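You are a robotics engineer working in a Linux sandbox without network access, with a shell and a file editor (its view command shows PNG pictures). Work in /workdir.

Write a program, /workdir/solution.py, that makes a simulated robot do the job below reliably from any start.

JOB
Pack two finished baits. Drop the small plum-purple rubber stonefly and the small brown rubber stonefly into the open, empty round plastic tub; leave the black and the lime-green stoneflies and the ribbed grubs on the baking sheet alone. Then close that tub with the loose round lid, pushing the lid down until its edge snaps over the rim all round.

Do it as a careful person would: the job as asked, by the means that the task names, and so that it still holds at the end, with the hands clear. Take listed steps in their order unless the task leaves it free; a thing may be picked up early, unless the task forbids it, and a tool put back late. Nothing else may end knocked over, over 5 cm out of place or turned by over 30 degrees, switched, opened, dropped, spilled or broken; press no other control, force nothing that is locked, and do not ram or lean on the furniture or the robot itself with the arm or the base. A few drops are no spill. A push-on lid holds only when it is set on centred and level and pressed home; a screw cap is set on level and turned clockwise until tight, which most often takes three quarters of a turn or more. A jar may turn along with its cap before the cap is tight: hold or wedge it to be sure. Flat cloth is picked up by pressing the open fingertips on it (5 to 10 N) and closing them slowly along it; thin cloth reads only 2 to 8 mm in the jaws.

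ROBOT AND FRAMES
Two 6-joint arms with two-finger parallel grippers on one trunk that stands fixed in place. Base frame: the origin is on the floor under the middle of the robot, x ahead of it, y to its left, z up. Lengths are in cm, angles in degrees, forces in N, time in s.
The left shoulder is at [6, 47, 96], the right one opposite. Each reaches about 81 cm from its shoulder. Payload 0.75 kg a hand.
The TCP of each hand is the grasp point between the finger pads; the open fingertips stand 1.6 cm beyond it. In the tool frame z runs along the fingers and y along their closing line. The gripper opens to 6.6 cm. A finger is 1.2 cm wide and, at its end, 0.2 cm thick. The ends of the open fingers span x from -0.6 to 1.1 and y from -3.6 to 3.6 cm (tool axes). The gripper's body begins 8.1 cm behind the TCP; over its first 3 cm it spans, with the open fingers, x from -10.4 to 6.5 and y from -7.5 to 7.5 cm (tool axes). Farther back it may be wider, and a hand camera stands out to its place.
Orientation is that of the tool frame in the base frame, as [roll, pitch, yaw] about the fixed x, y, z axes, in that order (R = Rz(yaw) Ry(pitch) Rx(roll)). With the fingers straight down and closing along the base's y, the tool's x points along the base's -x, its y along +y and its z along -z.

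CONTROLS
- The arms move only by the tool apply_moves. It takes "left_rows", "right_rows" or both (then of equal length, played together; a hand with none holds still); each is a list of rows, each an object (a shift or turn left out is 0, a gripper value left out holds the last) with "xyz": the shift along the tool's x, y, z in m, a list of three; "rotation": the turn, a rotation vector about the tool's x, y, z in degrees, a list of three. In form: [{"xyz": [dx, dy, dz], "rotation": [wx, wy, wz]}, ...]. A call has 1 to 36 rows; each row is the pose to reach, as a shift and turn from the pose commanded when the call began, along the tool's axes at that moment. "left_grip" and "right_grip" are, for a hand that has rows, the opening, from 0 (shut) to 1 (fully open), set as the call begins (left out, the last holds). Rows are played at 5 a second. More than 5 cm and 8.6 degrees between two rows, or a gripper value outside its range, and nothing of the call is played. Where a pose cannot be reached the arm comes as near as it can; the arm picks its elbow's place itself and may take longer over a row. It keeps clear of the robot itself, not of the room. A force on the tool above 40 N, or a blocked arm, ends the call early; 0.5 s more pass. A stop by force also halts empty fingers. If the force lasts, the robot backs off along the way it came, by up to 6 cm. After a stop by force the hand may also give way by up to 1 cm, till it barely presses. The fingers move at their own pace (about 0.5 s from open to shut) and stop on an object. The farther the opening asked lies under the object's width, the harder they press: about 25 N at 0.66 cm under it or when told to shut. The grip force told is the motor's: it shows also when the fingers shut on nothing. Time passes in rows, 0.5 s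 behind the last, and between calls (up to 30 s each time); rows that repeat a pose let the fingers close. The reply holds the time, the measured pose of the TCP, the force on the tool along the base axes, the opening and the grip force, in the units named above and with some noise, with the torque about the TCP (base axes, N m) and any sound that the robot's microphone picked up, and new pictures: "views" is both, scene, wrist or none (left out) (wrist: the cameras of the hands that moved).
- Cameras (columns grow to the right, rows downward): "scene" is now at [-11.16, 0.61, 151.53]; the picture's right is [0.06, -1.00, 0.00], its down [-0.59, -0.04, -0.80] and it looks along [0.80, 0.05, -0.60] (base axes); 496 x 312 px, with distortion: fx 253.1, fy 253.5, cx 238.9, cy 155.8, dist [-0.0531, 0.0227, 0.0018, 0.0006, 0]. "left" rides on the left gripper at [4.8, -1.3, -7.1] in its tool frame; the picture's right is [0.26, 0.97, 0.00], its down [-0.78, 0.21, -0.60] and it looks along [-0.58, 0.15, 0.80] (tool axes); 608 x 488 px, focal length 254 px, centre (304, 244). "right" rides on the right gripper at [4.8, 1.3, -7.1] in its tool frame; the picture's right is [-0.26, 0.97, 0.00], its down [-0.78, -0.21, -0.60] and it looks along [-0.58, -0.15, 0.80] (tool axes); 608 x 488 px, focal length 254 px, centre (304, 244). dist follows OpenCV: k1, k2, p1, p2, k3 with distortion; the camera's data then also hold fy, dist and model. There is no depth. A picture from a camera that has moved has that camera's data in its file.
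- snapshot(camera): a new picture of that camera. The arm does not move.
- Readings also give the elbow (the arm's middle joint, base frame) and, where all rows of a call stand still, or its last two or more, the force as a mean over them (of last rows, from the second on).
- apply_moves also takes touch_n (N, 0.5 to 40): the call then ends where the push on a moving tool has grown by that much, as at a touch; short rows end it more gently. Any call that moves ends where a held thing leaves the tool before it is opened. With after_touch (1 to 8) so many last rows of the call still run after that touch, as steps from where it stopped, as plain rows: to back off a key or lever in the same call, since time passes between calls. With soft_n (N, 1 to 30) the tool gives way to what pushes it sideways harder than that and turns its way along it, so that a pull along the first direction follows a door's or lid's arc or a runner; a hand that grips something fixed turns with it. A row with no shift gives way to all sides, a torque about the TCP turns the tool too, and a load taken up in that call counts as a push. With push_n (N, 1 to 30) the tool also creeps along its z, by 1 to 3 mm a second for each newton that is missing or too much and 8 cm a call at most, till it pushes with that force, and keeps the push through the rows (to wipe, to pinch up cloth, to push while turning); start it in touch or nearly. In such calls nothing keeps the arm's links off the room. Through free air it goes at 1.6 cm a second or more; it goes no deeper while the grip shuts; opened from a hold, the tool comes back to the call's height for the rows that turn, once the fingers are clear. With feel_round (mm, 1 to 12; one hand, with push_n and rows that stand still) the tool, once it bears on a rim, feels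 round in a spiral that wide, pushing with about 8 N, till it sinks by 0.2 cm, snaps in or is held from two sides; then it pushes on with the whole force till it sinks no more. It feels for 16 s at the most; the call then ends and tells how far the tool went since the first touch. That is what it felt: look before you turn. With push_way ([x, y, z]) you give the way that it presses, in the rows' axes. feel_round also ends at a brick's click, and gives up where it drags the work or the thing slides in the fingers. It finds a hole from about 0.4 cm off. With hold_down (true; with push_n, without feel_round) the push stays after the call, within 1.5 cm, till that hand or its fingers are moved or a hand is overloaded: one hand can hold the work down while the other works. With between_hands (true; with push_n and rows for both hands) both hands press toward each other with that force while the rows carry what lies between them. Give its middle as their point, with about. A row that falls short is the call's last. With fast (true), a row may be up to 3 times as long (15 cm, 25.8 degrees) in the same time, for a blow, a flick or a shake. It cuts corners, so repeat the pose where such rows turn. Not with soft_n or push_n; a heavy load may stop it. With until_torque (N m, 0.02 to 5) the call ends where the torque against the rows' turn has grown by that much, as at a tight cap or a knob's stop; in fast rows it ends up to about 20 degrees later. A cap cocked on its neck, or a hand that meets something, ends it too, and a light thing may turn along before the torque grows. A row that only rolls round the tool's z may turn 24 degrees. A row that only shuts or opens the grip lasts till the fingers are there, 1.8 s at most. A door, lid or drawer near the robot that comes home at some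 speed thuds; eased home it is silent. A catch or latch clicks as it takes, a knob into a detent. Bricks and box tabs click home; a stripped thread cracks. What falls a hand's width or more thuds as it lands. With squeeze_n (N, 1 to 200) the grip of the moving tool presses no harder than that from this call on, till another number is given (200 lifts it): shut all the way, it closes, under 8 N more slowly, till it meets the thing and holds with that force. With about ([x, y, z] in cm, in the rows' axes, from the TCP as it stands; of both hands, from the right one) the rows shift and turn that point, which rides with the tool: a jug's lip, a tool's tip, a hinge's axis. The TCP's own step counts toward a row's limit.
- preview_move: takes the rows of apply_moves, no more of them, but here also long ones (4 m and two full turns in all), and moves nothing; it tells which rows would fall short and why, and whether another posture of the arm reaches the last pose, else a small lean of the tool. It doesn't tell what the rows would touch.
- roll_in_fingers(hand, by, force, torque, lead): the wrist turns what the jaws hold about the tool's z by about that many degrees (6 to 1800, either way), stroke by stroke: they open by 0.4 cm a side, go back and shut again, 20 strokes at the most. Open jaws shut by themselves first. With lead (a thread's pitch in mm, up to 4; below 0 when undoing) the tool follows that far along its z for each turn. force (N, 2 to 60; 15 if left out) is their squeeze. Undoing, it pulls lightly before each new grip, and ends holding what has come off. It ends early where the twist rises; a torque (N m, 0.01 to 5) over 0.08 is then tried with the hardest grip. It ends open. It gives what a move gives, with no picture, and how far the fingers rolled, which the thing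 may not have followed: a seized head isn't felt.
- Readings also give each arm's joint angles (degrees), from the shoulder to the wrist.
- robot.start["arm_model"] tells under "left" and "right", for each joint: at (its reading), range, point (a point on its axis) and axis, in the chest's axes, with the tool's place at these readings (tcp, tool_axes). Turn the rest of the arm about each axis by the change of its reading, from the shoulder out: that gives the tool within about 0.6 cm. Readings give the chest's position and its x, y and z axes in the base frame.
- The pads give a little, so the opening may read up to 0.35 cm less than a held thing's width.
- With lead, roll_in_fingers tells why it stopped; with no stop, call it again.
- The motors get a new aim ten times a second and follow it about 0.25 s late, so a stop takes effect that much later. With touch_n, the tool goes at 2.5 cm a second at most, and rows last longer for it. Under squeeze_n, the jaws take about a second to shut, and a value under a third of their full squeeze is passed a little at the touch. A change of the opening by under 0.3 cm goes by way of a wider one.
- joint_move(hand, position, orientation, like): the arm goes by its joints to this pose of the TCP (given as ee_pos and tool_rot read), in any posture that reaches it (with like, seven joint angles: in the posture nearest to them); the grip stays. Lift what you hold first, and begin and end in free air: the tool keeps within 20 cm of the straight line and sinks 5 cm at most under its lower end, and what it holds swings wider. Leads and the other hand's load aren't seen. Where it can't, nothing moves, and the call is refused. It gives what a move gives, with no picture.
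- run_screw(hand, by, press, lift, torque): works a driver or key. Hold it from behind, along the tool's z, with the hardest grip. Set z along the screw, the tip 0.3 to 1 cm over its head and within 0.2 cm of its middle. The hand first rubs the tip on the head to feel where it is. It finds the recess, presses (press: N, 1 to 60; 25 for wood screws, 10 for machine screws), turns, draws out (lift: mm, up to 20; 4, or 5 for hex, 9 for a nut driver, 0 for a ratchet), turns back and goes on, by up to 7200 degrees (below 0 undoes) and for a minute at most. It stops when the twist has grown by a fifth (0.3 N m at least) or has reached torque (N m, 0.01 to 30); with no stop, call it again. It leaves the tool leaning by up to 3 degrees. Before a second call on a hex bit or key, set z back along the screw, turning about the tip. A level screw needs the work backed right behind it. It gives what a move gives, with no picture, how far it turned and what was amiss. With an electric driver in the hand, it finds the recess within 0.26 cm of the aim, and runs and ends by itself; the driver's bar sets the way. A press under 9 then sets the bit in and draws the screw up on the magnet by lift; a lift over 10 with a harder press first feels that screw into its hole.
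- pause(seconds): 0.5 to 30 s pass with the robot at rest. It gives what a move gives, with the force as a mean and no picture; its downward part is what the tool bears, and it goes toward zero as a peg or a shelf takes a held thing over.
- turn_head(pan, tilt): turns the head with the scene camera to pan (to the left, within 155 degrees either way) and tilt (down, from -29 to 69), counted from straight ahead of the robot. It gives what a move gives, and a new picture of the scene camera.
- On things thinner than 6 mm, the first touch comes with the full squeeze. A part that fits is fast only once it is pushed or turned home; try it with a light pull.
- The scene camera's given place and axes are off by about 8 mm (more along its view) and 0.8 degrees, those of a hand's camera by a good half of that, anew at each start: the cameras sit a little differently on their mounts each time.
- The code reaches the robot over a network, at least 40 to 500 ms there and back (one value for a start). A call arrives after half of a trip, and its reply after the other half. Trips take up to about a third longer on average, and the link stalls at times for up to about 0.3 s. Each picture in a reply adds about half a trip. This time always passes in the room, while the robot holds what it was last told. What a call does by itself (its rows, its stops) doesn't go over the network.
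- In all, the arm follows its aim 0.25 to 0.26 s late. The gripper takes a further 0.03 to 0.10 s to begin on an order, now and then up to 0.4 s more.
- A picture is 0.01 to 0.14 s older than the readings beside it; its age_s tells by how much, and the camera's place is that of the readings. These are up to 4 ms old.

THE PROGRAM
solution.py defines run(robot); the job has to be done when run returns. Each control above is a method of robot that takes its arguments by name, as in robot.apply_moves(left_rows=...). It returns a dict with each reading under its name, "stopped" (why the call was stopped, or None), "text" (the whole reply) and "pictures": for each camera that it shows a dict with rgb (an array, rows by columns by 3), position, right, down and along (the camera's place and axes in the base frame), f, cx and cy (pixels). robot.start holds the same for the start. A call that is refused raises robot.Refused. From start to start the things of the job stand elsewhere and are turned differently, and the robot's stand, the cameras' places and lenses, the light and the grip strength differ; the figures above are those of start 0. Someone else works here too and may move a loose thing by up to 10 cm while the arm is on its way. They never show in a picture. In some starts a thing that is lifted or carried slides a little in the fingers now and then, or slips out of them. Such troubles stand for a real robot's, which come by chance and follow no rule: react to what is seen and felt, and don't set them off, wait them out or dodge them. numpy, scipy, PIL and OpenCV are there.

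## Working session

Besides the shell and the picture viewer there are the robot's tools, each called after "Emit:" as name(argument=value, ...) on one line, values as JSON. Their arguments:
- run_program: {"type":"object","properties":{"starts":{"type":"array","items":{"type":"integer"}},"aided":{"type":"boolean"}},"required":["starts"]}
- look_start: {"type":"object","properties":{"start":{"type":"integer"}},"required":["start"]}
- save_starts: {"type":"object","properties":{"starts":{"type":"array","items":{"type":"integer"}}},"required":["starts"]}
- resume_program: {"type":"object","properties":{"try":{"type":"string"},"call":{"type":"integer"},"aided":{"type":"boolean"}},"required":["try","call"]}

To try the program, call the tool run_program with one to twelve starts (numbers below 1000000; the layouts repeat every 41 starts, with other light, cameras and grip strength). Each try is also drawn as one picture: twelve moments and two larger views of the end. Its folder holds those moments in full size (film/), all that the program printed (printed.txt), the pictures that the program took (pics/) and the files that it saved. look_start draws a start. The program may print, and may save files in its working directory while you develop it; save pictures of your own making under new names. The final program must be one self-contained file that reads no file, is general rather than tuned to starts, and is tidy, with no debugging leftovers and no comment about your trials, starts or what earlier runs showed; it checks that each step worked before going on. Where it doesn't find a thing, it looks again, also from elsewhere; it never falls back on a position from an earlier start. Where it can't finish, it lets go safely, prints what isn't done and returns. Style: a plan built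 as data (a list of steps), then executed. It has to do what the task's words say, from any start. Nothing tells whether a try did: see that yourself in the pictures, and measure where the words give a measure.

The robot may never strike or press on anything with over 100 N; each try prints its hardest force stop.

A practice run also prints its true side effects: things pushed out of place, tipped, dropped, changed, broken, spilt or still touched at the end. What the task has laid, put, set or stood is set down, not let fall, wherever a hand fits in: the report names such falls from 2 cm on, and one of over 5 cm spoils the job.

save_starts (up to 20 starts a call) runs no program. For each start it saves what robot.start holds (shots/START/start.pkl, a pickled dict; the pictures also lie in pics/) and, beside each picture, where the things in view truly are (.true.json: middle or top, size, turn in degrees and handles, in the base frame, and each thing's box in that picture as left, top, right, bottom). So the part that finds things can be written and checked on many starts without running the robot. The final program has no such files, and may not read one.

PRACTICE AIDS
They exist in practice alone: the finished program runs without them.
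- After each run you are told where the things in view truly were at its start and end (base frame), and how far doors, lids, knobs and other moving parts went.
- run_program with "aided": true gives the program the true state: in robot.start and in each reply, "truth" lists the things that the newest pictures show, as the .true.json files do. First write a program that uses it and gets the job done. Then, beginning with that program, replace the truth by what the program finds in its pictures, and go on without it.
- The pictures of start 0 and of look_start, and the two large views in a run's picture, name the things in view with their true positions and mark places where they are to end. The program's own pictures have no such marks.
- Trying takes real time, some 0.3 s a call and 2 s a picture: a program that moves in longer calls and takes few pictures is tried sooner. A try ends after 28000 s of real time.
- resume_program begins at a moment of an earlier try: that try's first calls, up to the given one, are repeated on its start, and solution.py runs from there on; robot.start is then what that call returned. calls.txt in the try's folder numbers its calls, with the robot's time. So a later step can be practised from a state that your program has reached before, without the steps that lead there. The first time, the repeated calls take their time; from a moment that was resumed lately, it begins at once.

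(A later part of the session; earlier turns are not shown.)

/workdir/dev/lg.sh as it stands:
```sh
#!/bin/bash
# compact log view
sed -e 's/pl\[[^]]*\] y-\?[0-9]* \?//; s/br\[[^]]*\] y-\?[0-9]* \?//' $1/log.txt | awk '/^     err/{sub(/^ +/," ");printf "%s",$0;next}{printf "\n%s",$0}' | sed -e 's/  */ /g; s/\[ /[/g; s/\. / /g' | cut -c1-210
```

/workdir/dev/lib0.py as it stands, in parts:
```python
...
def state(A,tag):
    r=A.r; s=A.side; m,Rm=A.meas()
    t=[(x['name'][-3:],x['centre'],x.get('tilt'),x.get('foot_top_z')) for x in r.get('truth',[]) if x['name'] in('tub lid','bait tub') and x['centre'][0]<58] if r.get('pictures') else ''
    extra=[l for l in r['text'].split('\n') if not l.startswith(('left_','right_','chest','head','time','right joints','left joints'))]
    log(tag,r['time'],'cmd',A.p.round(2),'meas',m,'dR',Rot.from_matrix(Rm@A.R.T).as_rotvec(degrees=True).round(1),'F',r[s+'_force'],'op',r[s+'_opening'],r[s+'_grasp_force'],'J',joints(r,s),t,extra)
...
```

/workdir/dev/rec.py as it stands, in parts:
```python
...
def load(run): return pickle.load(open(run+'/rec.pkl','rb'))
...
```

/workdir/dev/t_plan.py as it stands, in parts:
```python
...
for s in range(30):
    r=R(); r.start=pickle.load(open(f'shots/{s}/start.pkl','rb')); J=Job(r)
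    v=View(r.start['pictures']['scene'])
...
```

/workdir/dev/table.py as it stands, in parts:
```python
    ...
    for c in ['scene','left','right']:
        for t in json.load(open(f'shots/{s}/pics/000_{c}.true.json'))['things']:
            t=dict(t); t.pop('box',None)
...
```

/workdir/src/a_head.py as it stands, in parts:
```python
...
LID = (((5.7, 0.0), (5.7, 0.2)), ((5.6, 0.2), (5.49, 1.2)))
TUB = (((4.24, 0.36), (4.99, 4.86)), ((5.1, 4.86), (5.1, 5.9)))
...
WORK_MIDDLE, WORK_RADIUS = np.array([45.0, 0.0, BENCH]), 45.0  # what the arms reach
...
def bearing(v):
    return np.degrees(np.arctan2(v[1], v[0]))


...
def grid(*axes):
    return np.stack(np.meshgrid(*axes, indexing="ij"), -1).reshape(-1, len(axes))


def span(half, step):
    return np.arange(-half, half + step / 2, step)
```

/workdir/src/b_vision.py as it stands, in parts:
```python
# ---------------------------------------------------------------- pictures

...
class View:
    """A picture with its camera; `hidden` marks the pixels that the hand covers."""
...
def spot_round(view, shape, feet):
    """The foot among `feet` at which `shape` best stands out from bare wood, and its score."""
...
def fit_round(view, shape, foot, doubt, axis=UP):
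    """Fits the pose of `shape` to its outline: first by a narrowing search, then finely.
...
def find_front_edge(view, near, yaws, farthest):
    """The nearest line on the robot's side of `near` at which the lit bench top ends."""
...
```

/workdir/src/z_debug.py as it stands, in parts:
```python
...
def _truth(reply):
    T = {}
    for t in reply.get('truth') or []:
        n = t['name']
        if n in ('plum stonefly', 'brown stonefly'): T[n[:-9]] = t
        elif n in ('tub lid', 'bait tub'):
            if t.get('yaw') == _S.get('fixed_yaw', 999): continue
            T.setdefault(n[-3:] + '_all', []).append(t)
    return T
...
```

```bash
cd /workdir && dev/lg.sh runs/020_start1; echo; dev/lg.sh runs/021_start1 | head -60
```

```text
#1 t86 r jm tip [21.97 -6.6 95.58] op 6.61 q [95 16 132 -108 73 -119.]
#2 snapshot right tub[32.2, 14.1, 97.0] t0 lid[28.5, -1.5, 94.6] t0
 fit_round [29.07 -2.71 94.26] axis [-0.7 -1.4] sup 0.77 0.5s
 e [-0.14 0.46 2.95] bite -2.3617889068673117
#3 t89 r r6 tip [24.61 -5.22 95.75] op 6.61 q [90 18 130 65 -72 63.] err [-0.04 0.06 0.01] [0.2 -0.1 -0 ]
#4 snapshot right tub[32.2, 14.1, 97.0] t0 lid[28.5, -1.5, 94.6] t0
 fit_round [29.03 -2.62 94.37] axis [-0.7 -1.6] sup 0.77 0.5s
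 e [0.02 0.08 0.01] bite 0.6062689009312097
#5 t91 r r2 {'right_grip': 0.0} tip [24.61 -5.12 95.71] op 1.08 q [90 18 130 65 -71 62.]
#6 snapshot right tub[32.2, 14.1, 97.0] t0 lid[28.6, -1.4, 95.1] t5
 fit_round [29.14 -2.54 94.67] axis [4.7 1.1] sup 0.83 0.4s
 held [-0.05 -0.7 5.27] [-0.5 57.29 0.96] bite 0.42
#7 t94 r r7 tip [26.58 -5.14 103.64] op 1.08 q [86 5 127 68 -63 47.] err [-0.03 -0.02 -0.08] [-0.3 0.1 0.1]
#8 snapshot right tub[32.2, 14.1, 97.0] t0 lid[30.6, -1.4, 103.2] t4
 fit_round [31.06 -2.63 102.58] axis [4.9 1.5] sup 0.82 0.4s
 held [-0.1 -0.7 5.2] [-0.42 57.28 1.08] bite 0.49
#9 t97 r r10 tip [24.64 9.47 110.47] op 1.08 q [89 21 81 99 -58 6.] err [0.09 -0.03 0.11] [0.2 0.1 -0.2]
#10 snapshot right tub[32.2, 14.1, 97.0] t0 lid[28.7, 12.9, 109.5] t13
 fit_round [28.93 11.83 108.5 ] axis [13.1 7 ] sup 0.86 0.5s
 held [-0.1 -0.73 5.23] [-0.26 57.29 1.02] bite 0.45
 fit_round [31.71 13.18 93.52] axis [2.7 -0.5] sup 0.79 0.5s
 REL foot [-3.63 0.69 14.84] axis [12.78 1.22] gap -3.47 depth -7.73
#11 t101 r r6 tip [28.5 11.07 104.41] op 1.08 q [84 27 81 96 -51 13.] err [-0.02 -0.05 0.02] [-0 -0.2 -0.1]
#12 snapshot right tub[32.2, 14.1, 97.0] t0 lid[32.5, 14.5, 103.2] t16
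 fit_round [32.7 13.42 102.27] axis [15.6 6.8] sup 0.87 0.5s
 held [-0.12 -0.73 5.22] [-0.3 57.28 1.15] bite 0.46
 fit_round [32.06 13.18 93.73] axis [2.4 -0.8] sup 0.48 0.5s
 REL foot [0.43 0.17 8.56] axis [15.25 -0.15] gap 0.53 depth -1.22
#13 t104 r r6 tip [28.77 11.17 102.62] op 1.08 q [84 29 83 93 -50 17.] err [-0.04 0.05 0.04] [0.1 0.1 0.1]
#14 snapshot right tub[32.2, 14.1, 97.0] t0 lid[32.7, 14.7, 101.3] t16
 fit_round [32.99 13.56 100.49] axis [15.5 6.5] sup 0.87 0.4s
 held [-0.12 -0.73 5.25] [-0.25 57.28 1.15] bite 0.44
 fit_round [32.12 13.16 93.82] axis [2.2 -1 ] sup 0.42 0.5s
 REL foot [0.79 0.14 6.69] axis [15.31 -0.24] gap 0.89 depth 0.65
#15 t107 r r6 tip [28.35 10.73 102.58] op 1.08 q [84 28 84 92 -51 18.] err [0.04 -0.03 -0.09] [-0.1 0.1 0 ]
#16 snapshot right tub[32.2, 14.1, 97.0] t0 lid[32.3, 14.2, 101.3] t16
 fit_round [32.58 13.14 100.5 ] axis [15.3 6.6] sup 0.86 0.5s
 held [-0.1 -0.7 5.25] [-0.14 57.28 1.2 ] bite 0.44
 fit_round [32.14 13.17 93.86] axis [2.1 -1 ] sup 0.41 0.5s
 REL foot [0.21 -0.01 6.64] axis [15.28 -0.06] gap 0.31 depth 0.70
#17 t110 r r6 tip [27.87 10.41 102.76] op 1.08 q [85 27 86 92 -52 19.] err [0.07 -0.01 0.06] [0.1 -0.1 0 ]
#18 snapshot right tub[31.8, 13.9, 97.0] t0 lid[31.8, 13.9, 101.5] t15
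 fit_round [32.11 12.8 100.69] axis [15 6.2] sup 0.86 0.5s
 held [-0.12 -0.72 5.24] [-0.19 57.28 1.15] bite 0.44
 fit_round [31.78 12.92 93.83] axis [2.1 -1.1] sup 0.44 0.5s
 REL foot [0.08 -0.02 6.86] axis [14.92 -0.17] gap 0.19 depth 0.44
#19 t113 r r2 {'right_grip': 0.4545454545454546} tip [27.82 10.35 102.75] op 2.99 q [85 27 86 92 -52 19.]
#20 snapshot right tub[31.8, 13.9, 97.0] t0 lid[31.8, 13.8, 100.8] t14
 fit_round [32 12.73 101.16] axis [18.2 5.6] sup 0.47 0.6s
 held [-0.07 -0.26 5.06] [-2.33 57.13 3.68] bite 0.64
 fit_round [31.78 12.92 93.77] axis [2.4 -0.9] sup 0.45 0.4s
 REL foot [-0.11 -0.02 7.4 ] axis [17.09 -2.39] gap -0.05 depth 0.11
#21 t116 r r2 {'right_grip': 1.0} tip [27.83 10.32 102.92] op 6.57 q [85 27 86 92 -52 19.]
#22 snapshot right tub[31.8, 13.9, 97.0] t0 lid[31.8, 13.9, 99.7] t0
 fit_round [32.03 12.55 101.34] axis [17.5 5.1] sup 0.37 0.5s
 held [-0.21 -0.29 5 ] [-2.47 57.16 2.98] bite 0.69
 fit_round [31.76 12.88 93.68] axis [4 -0.3] sup 0.44 0.5s
 REL foot [-0.36 -0.12 7.66] axis [14.52 -2.12] gap -0.24 depth -0.40
#23 t119 r r7 tip [27.66 10.34 101.78] op 6.57 q [85 28 86 91 -52 21.] err [-0.03 0.03 0.01] [0.2 0.1 -0.2]
#24 snapshot right tub[31.8, 13.9, 97.0] t0 lid[31.8, 13.9, 99.7] t0
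 fit_round [32.1 12.07 100.51] axis [17 5.8] sup 0.43 0.5s
 held [-0.75 0.04 4.87] [-1.37 57.21 2.75] bite 0.78
 fit_round [31.73 12.85 93.65] axis [4.8 -0.1] sup 0.47 0.5s
 REL foot [-0.56 -0.57 6.87] axis [13.7 -1.15] gap -0.42 depth 0.32
#25 t123 r r7 tip [26.22 9.35 101.83] op 6.57 q [87 26 90 90 -54 23.] err [0.08 -0.06 -0.14] [-0.1 -0.3 -0.2]
#26 snapshot right tub[31.8, 13.9, 97.0] t0 lid[31.8, 13.9, 99.7] t0


#1 t125 r r8 tip [24.14 7.48 114.46] op 6.58 q [90 15 82 101 -58 4.] err [-0.36 -0.83 2.59] [2.7 -0.5 -0.1]
#2 t126 r r4 tip [24.1 7.49 114.56] op 6.58 q [90 15 82 101 -58 4.] err [-0.04 0.01 0.09] [0.1 -0 -0 ]
#3 t130 r jm tip [30.62 -46.87 115.43] op 6.58 q [0 -16 86 -180 -112 -180.]
#4 t132 r r4 tip [29.9 -47.07 116 ] op 6.58 q [-0 -18 86 -0 112 0.] err [-0.1 -0.07 0 ] [-0.2 0.2 -0.1]
#5 t133 l jm tip [29.94 47.13 116.22] op 6.6 q [0 -18 85 0 112 0.]
#6 t137 l r17 tip [31.21 13.74 109.92] op 6.6 q [-53 10 66 0 99 -0.] err [-0.02 0.08 -0.04] [0.2 -0.1 0.1]
#7 t138 l r2 {'left_grip': 1.0} tip [31.21 13.73 109.94] op 6.6 q [-53 10 66 0 99 -0.]
#8 snapshot left tub[31.8, 13.8, 97.0] t0 lid[31.8, 13.9, 99.7] t0
 mount_offset (array([-0.3 , 0.08, 0.06]), np.float32(0.6525763)) 0.2s
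 fit_round [31.12 12.94 98.97] axis [0.4 2.3] sup 0.92 0.2s
 find_round ok 0.2s
#9 t140 l r2 {'left_grip': 0.8030303030303031} tip [31.22 13.7 109.95] op 5.3 q [-53 10 66 0 99 0.]
#10 t142 l r7 tip [31.04 12.94 101.51] op 5.3 q [-54 10 83 0 82 -1.] err [-0.07 -0.01 0.04] [0.1 0.2 -0 ]
#11 t146 l r16 {'push_n': 6} tip [31.02 12.81 100.35] op 5.27 q [-54 10 86 0 79 -1.]
 [-3.7, 5.8, 4.6]
#12 t148 l r3 tip [30.89 13.01 101.72] op 5.3 q [-54 10 83 0 83 -1.]
#13 t148 l r1 tip [30.91 12.97 102.29] op 5.3 q [-54 10 82 0 84 -1.]
#14 t149 l jm tip [30.91 12.95 102.09] op 5.3 q [-54 10 82 0 84 -1.]
#15 snapshot left tub[31.7, 13.9, 97.0] t0 lid[31.7, 13.9, 99.7] t0
#16 t151 l r4 tip [31.19 12.99 101.46] op 5.3 q [-54 10 83 0 82 -1.] err [0.08 0.05 -0.01] [-0 -0.1 0.1]
#17 t155 l r16 {'push_n': 12} tip [31.22 12.91 100.37] op 5.27 q [-54 8 88 0 76 -1.]
 [5.2, -8.5, 18.5]
#18 t156 l r3 tip [30.98 13.27 101.24] op 5.29 q [-54 8 86 0 79 -1.] heard: snap
#19 t157 l r2 tip [31.02 13.27 102.35] op 5.29 q [-53 8 84 0 81 -1.]
#20 t158 l jm tip [31.04 13.23 102.26] op 5.29 q [-53 8 84 0 82 -1.]
#21 snapshot left tub[31.5, 14.0, 97.0] t0 lid[31.5, 14.0, 99.7] t0
#22 t160 l r4 tip [31.13 12.93 101.53] op 5.29 q [-54 10 83 0 82 -1.] err [0.01 -0.02 0.06] [0.1 0.1 -0.1]
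#23 t164 l r16 {'push_n': 20} tip [31.33 12.51 100.41] op 5.25 q [-54 9 87 0 77 -0.]
 [4.9, -5.0, 29.1]
#24 t165 l r3 tip [31.06 12.87 100.51] op 5.31 q [-54 10 85 0 80 -1.]
#25 t166 l r2 tip [31.07 12.88 102.07] op 5.31 q [-54 10 82 0 83 -1.]
#26 t167 l jm tip [31.06 12.87 101.95] op 5.31 q [-54 10 82 0 83 -1.]
#27 snapshot left tub[31.4, 14.1, 97.0] t0 lid[31.4, 14.2, 99.7] t0
#28 t172 l r19 tip [31.15 12.91 101.51] op 5.31 q [-56 13 79 5 89 -93.] err [0.04 -0.03 0.04] [0.2 -0.2 -0.1]
#29 t176 l r16 {'push_n': 20} tip [31.2 12.64 100.26] op 5.32 q [-56 12 83 5 84 -93.]
 [5.4, -9.3, 30.0]
#30 t178 l r3 tip [31.04 12.83 100.35] op 5.31 q [-56 13 81 5 86 -93.]
#31 t178 l r2 tip [31.06 12.86 102.04] op 5.31 q [-56 13 78 5 90 -93.]
#32 t179 l jm tip [31.08 12.81 101.95] op 5.31 q [-56 13 78 5 90 -93.]
#33 snapshot left tub[31.3, 14.2, 97.0] t0 lid[31.3, 14.2, 99.7] t0
#34 t183 l r11 tip [31.1 12.95 101.44] op 5.31 q [-55 11 82 3 84 -47.] err [-0.01 0.01 -0.03] [-0.2 0.2 0.2]
#35 t187 l r16 {'push_n': 28} tip [31.29 12.95 100.31] op 5.34 q [-55 7 89 4 76 -48.]
 [3.3, -7.1, 35.5]
#36 t188 l r3 tip [31.04 13.13 100.35] op 5.34 q [-55 8 88 4 78 -48.]
#37 t189 l r2 tip [30.87 13.33 101.45] op 5.31 q [-55 9 85 4 82 -47.]
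#38 t190 l r1 tip [30.88 13.31 102.31] op 5.31 q [-55 9 83 4 84 -47.]
#39 t191 l jm tip [30.86 13.29 102.23] op 5.31 q [-55 9 83 4 84 -47.]
#40 snapshot left tub[31.2, 14.5, 97.0] t0 lid[31.2, 14.5, 99.7] t0
#41 t196 l r19 tip [31.13 12.94 101.41] op 5.31 q [-52 11 82 -3 84 46.] err [0.01 0 -0.06] [0.2 0.1 0.1]
#42 t200 l r16 {'push_n': 28} tip [31.3 12.62 100.56] op 5.31 q [-52 9 86 -4 78 46.] stopped in row 16 (left hand): the force on the tool passed its limit at 40 N (the readings are from after the stop); the com
Traceback (most recent call last):
 File "solution.py", line 1190, in run
 press(0*UP,0,6); press(0*UP,0,12); press(0*UP,0,20); press(0*UP,90,20); press(0*UP,45,28); press(0*UP,-45,28)
 ~~~~~^^^^^^^^^^^^^
 File "solution.py", line 1189, in press
 B.settle(Pose(lid.foot+off+2.5*UP,about_z(roll)@ax),0.3); B.press(force,3.0); log(job.link.reply['text'].replace('\n',' | ')[-330:] if 'heard' in job.link.reply['text'] else '', B.reading('force')); B.lift_off
 ~~~~~~~^^^^^^^^^^^
 File "solution.py", line 629, in press
 self.play(commands + commands[-1:] * int(5 * seconds), push_n=force,
```

```bash
cd /workdir && cat > dev/t_scene.py <<'E'
import pickle,json,time,sys
exec(open('src/a_head.py').read()+open('src/b_vision.py').read())
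np.set_printoptions(precision=1,suppress=True,linewidth=200)
for s in range(30):
    d=pickle.load(open(f'shots/{s}/start.pkl','rb')); T={}
    for c in ['scene','left','right']:
        for t in json.load(open(f'shots/{s}/pics/000_{c}.true.json'))['things']:
            if t['name'] in('tub lid','bait tub') and t['foot_top_z'][0]>94.1: continue
            T[t['name']]=np.array(t['centre'])
    t0=time.time(); v=View(d['pictures']['scene']); o=[s]
    for n,sh in(('bait tub',TUB),('tub lid',LID)):
        offsets = grid(span(45, 1.0), span(45, 1.0), [0.0])
        f,sc=spot_round(v,sh,WORK_MIDDLE + offsets[np.hypot(*offsets.T[:2]) <= 45]); r=fit_round(v,sh,f,(0.8,0.02,0.3))
        o+=[n[-3:],(r.foot-T.get(n,0))[:2],'%.2f %.2f'%(sc,r.support)]
    e=find_front_edge(v,r.foot,span(70,1.0),40); o+=['edge %.1f %.0f'%((r.foot-e.point)@e.inward,bearing(e.inward))]
    print(*o,'%.1fs'%(time.time()-t0))
E
python3 dev/t_scene.py
```

```text
0 tub [ 0.3 -0. ] 0.58 0.87 lid [69.5 -9. ] 0.78 0.87 edge 16.2 46 2.9s
1 tub [-0.   0.3] 0.57 0.85 lid [-0.1  0.2] 0.77 0.94 edge 16.1 0 2.8s
2 tub [-2.2  0.4] 0.69 0.90 lid [-1.9  0.9] 0.80 0.82 edge 15.7 1 2.4s
3 tub [-0.9  0.2] 0.38 0.87 lid [-0.9  0.5] 0.57 0.76 edge 15.7 0 1.9s
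4 tub [-1.6 -0.1] 0.68 0.87 lid [-0.7  0.1] 0.80 0.94 edge 16.7 0 2.1s
5 tub [0.5 0.8] 0.65 0.85 lid [1.4 0.7] 0.80 0.90 edge 17.1 0 1.7s
6 tub [-1.2  0.1] 0.51 0.80 lid [-1.   0.4] 0.74 0.88 edge 15.8 0 2.7s
7 tub [-0.3 -0.4] 0.80 0.86 lid [ 0.  -0.7] 0.78 0.74 edge 16.6 0 2.7s
8 tub [ 0.7 -1.3] 0.65 0.84 lid [ 1.2 -1.6] 0.77 0.89 edge 16.8 -1 2.5s
9 tub [0.1 1.1] 0.70 0.84 lid [1.1 0.9] 0.79 0.91 edge 17.1 0 2.7s
10 tub [0.1 0.3] 0.63 0.77 lid [ 1.  -0.2] 0.77 0.93 edge 16.7 1 2.3s
11 tub [-0.5 -0.2] 0.45 0.88 lid [-0.1  0.2] 0.79 0.70 edge 16.0 0 2.7s
12 tub [0.9 0.4] 0.74 0.68 lid [ 1.9 -0.1] 0.77 0.98 edge 17.4 0 1.8s
13 tub [-2.1  0.1] 0.52 0.88 lid [-2.2  0.6] 0.65 0.77 edge 15.7 0 2.8s
14 tub [-2.7 -0.9] 0.54 0.86 lid [-3.  -0.7] 0.67 0.91 edge 15.7 -1 2.8s
15 tub [ 0.  -0.7] 0.69 0.80 lid [ 0.9 -0.7] 0.77 0.97 edge 16.8 0 2.8s
16 tub [ 1.7 -0.7] 0.77 0.88 lid [50.1 -0.4] 0.77 0.96 edge 17.0 1 3.0s
17 tub [-0.4  1.8] 0.53 0.73 lid [-0.2  2. ] 0.79 0.90 edge 16.1 0 3.2s
18 tub [0.7 0.5] 0.77 0.87 lid [1.9 0.1] 0.72 0.93 edge 17.0 1 3.2s
19 tub [ 2.1 -0.4] 0.69 0.74 lid [ 3.3 -1. ] 0.78 0.96 edge 17.6 -1 3.1s
20 tub [0.5 0.9] 0.79 0.87 lid [1.3 0.9] 0.80 0.96 edge 16.9 0 3.5s
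21 tub [0.2 0.3] 0.77 0.84 lid [ 1.2 -0.2] 0.79 0.96 edge 17.0 1 3.2s
22 tub [1.1 0.1] 0.75 0.81 lid [ 2.  -0.2] 0.76 0.95 edge 17.2 -1 3.5s
23 tub [0.4 1.2] 0.46 0.82 lid [1.5 0.6] 0.80 0.96 edge 17.1 1 3.1s
24 tub [2.2 0.7] 0.53 0.69 lid [2.9 0.4] 0.79 0.78 edge 16.7 1 3.7s
25 tub [-1.5  0.6] 0.61 0.87 lid [-1.2  0.9] 0.79 0.68 edge 16.0 0 3.3s
26 tub [-0.1  0.1] 0.79 0.83 lid [ 0.8 -0.3] 0.68 0.93 edge 16.9 0 3.2s
27 tub [0.  0.3] 0.66 0.85 lid [1.1 0.3] 0.78 0.88 edge 17.0 0 2.9s
28 tub [0.9 1.6] 0.70 0.85 lid [1.2 1.7] 0.77 0.85 edge 16.4 0 3.2s
29 tub [-0.2  0.5] 0.51 0.88 lid [0.  0.8] 0.77 0.88 edge 16.1 0 3.2s
```

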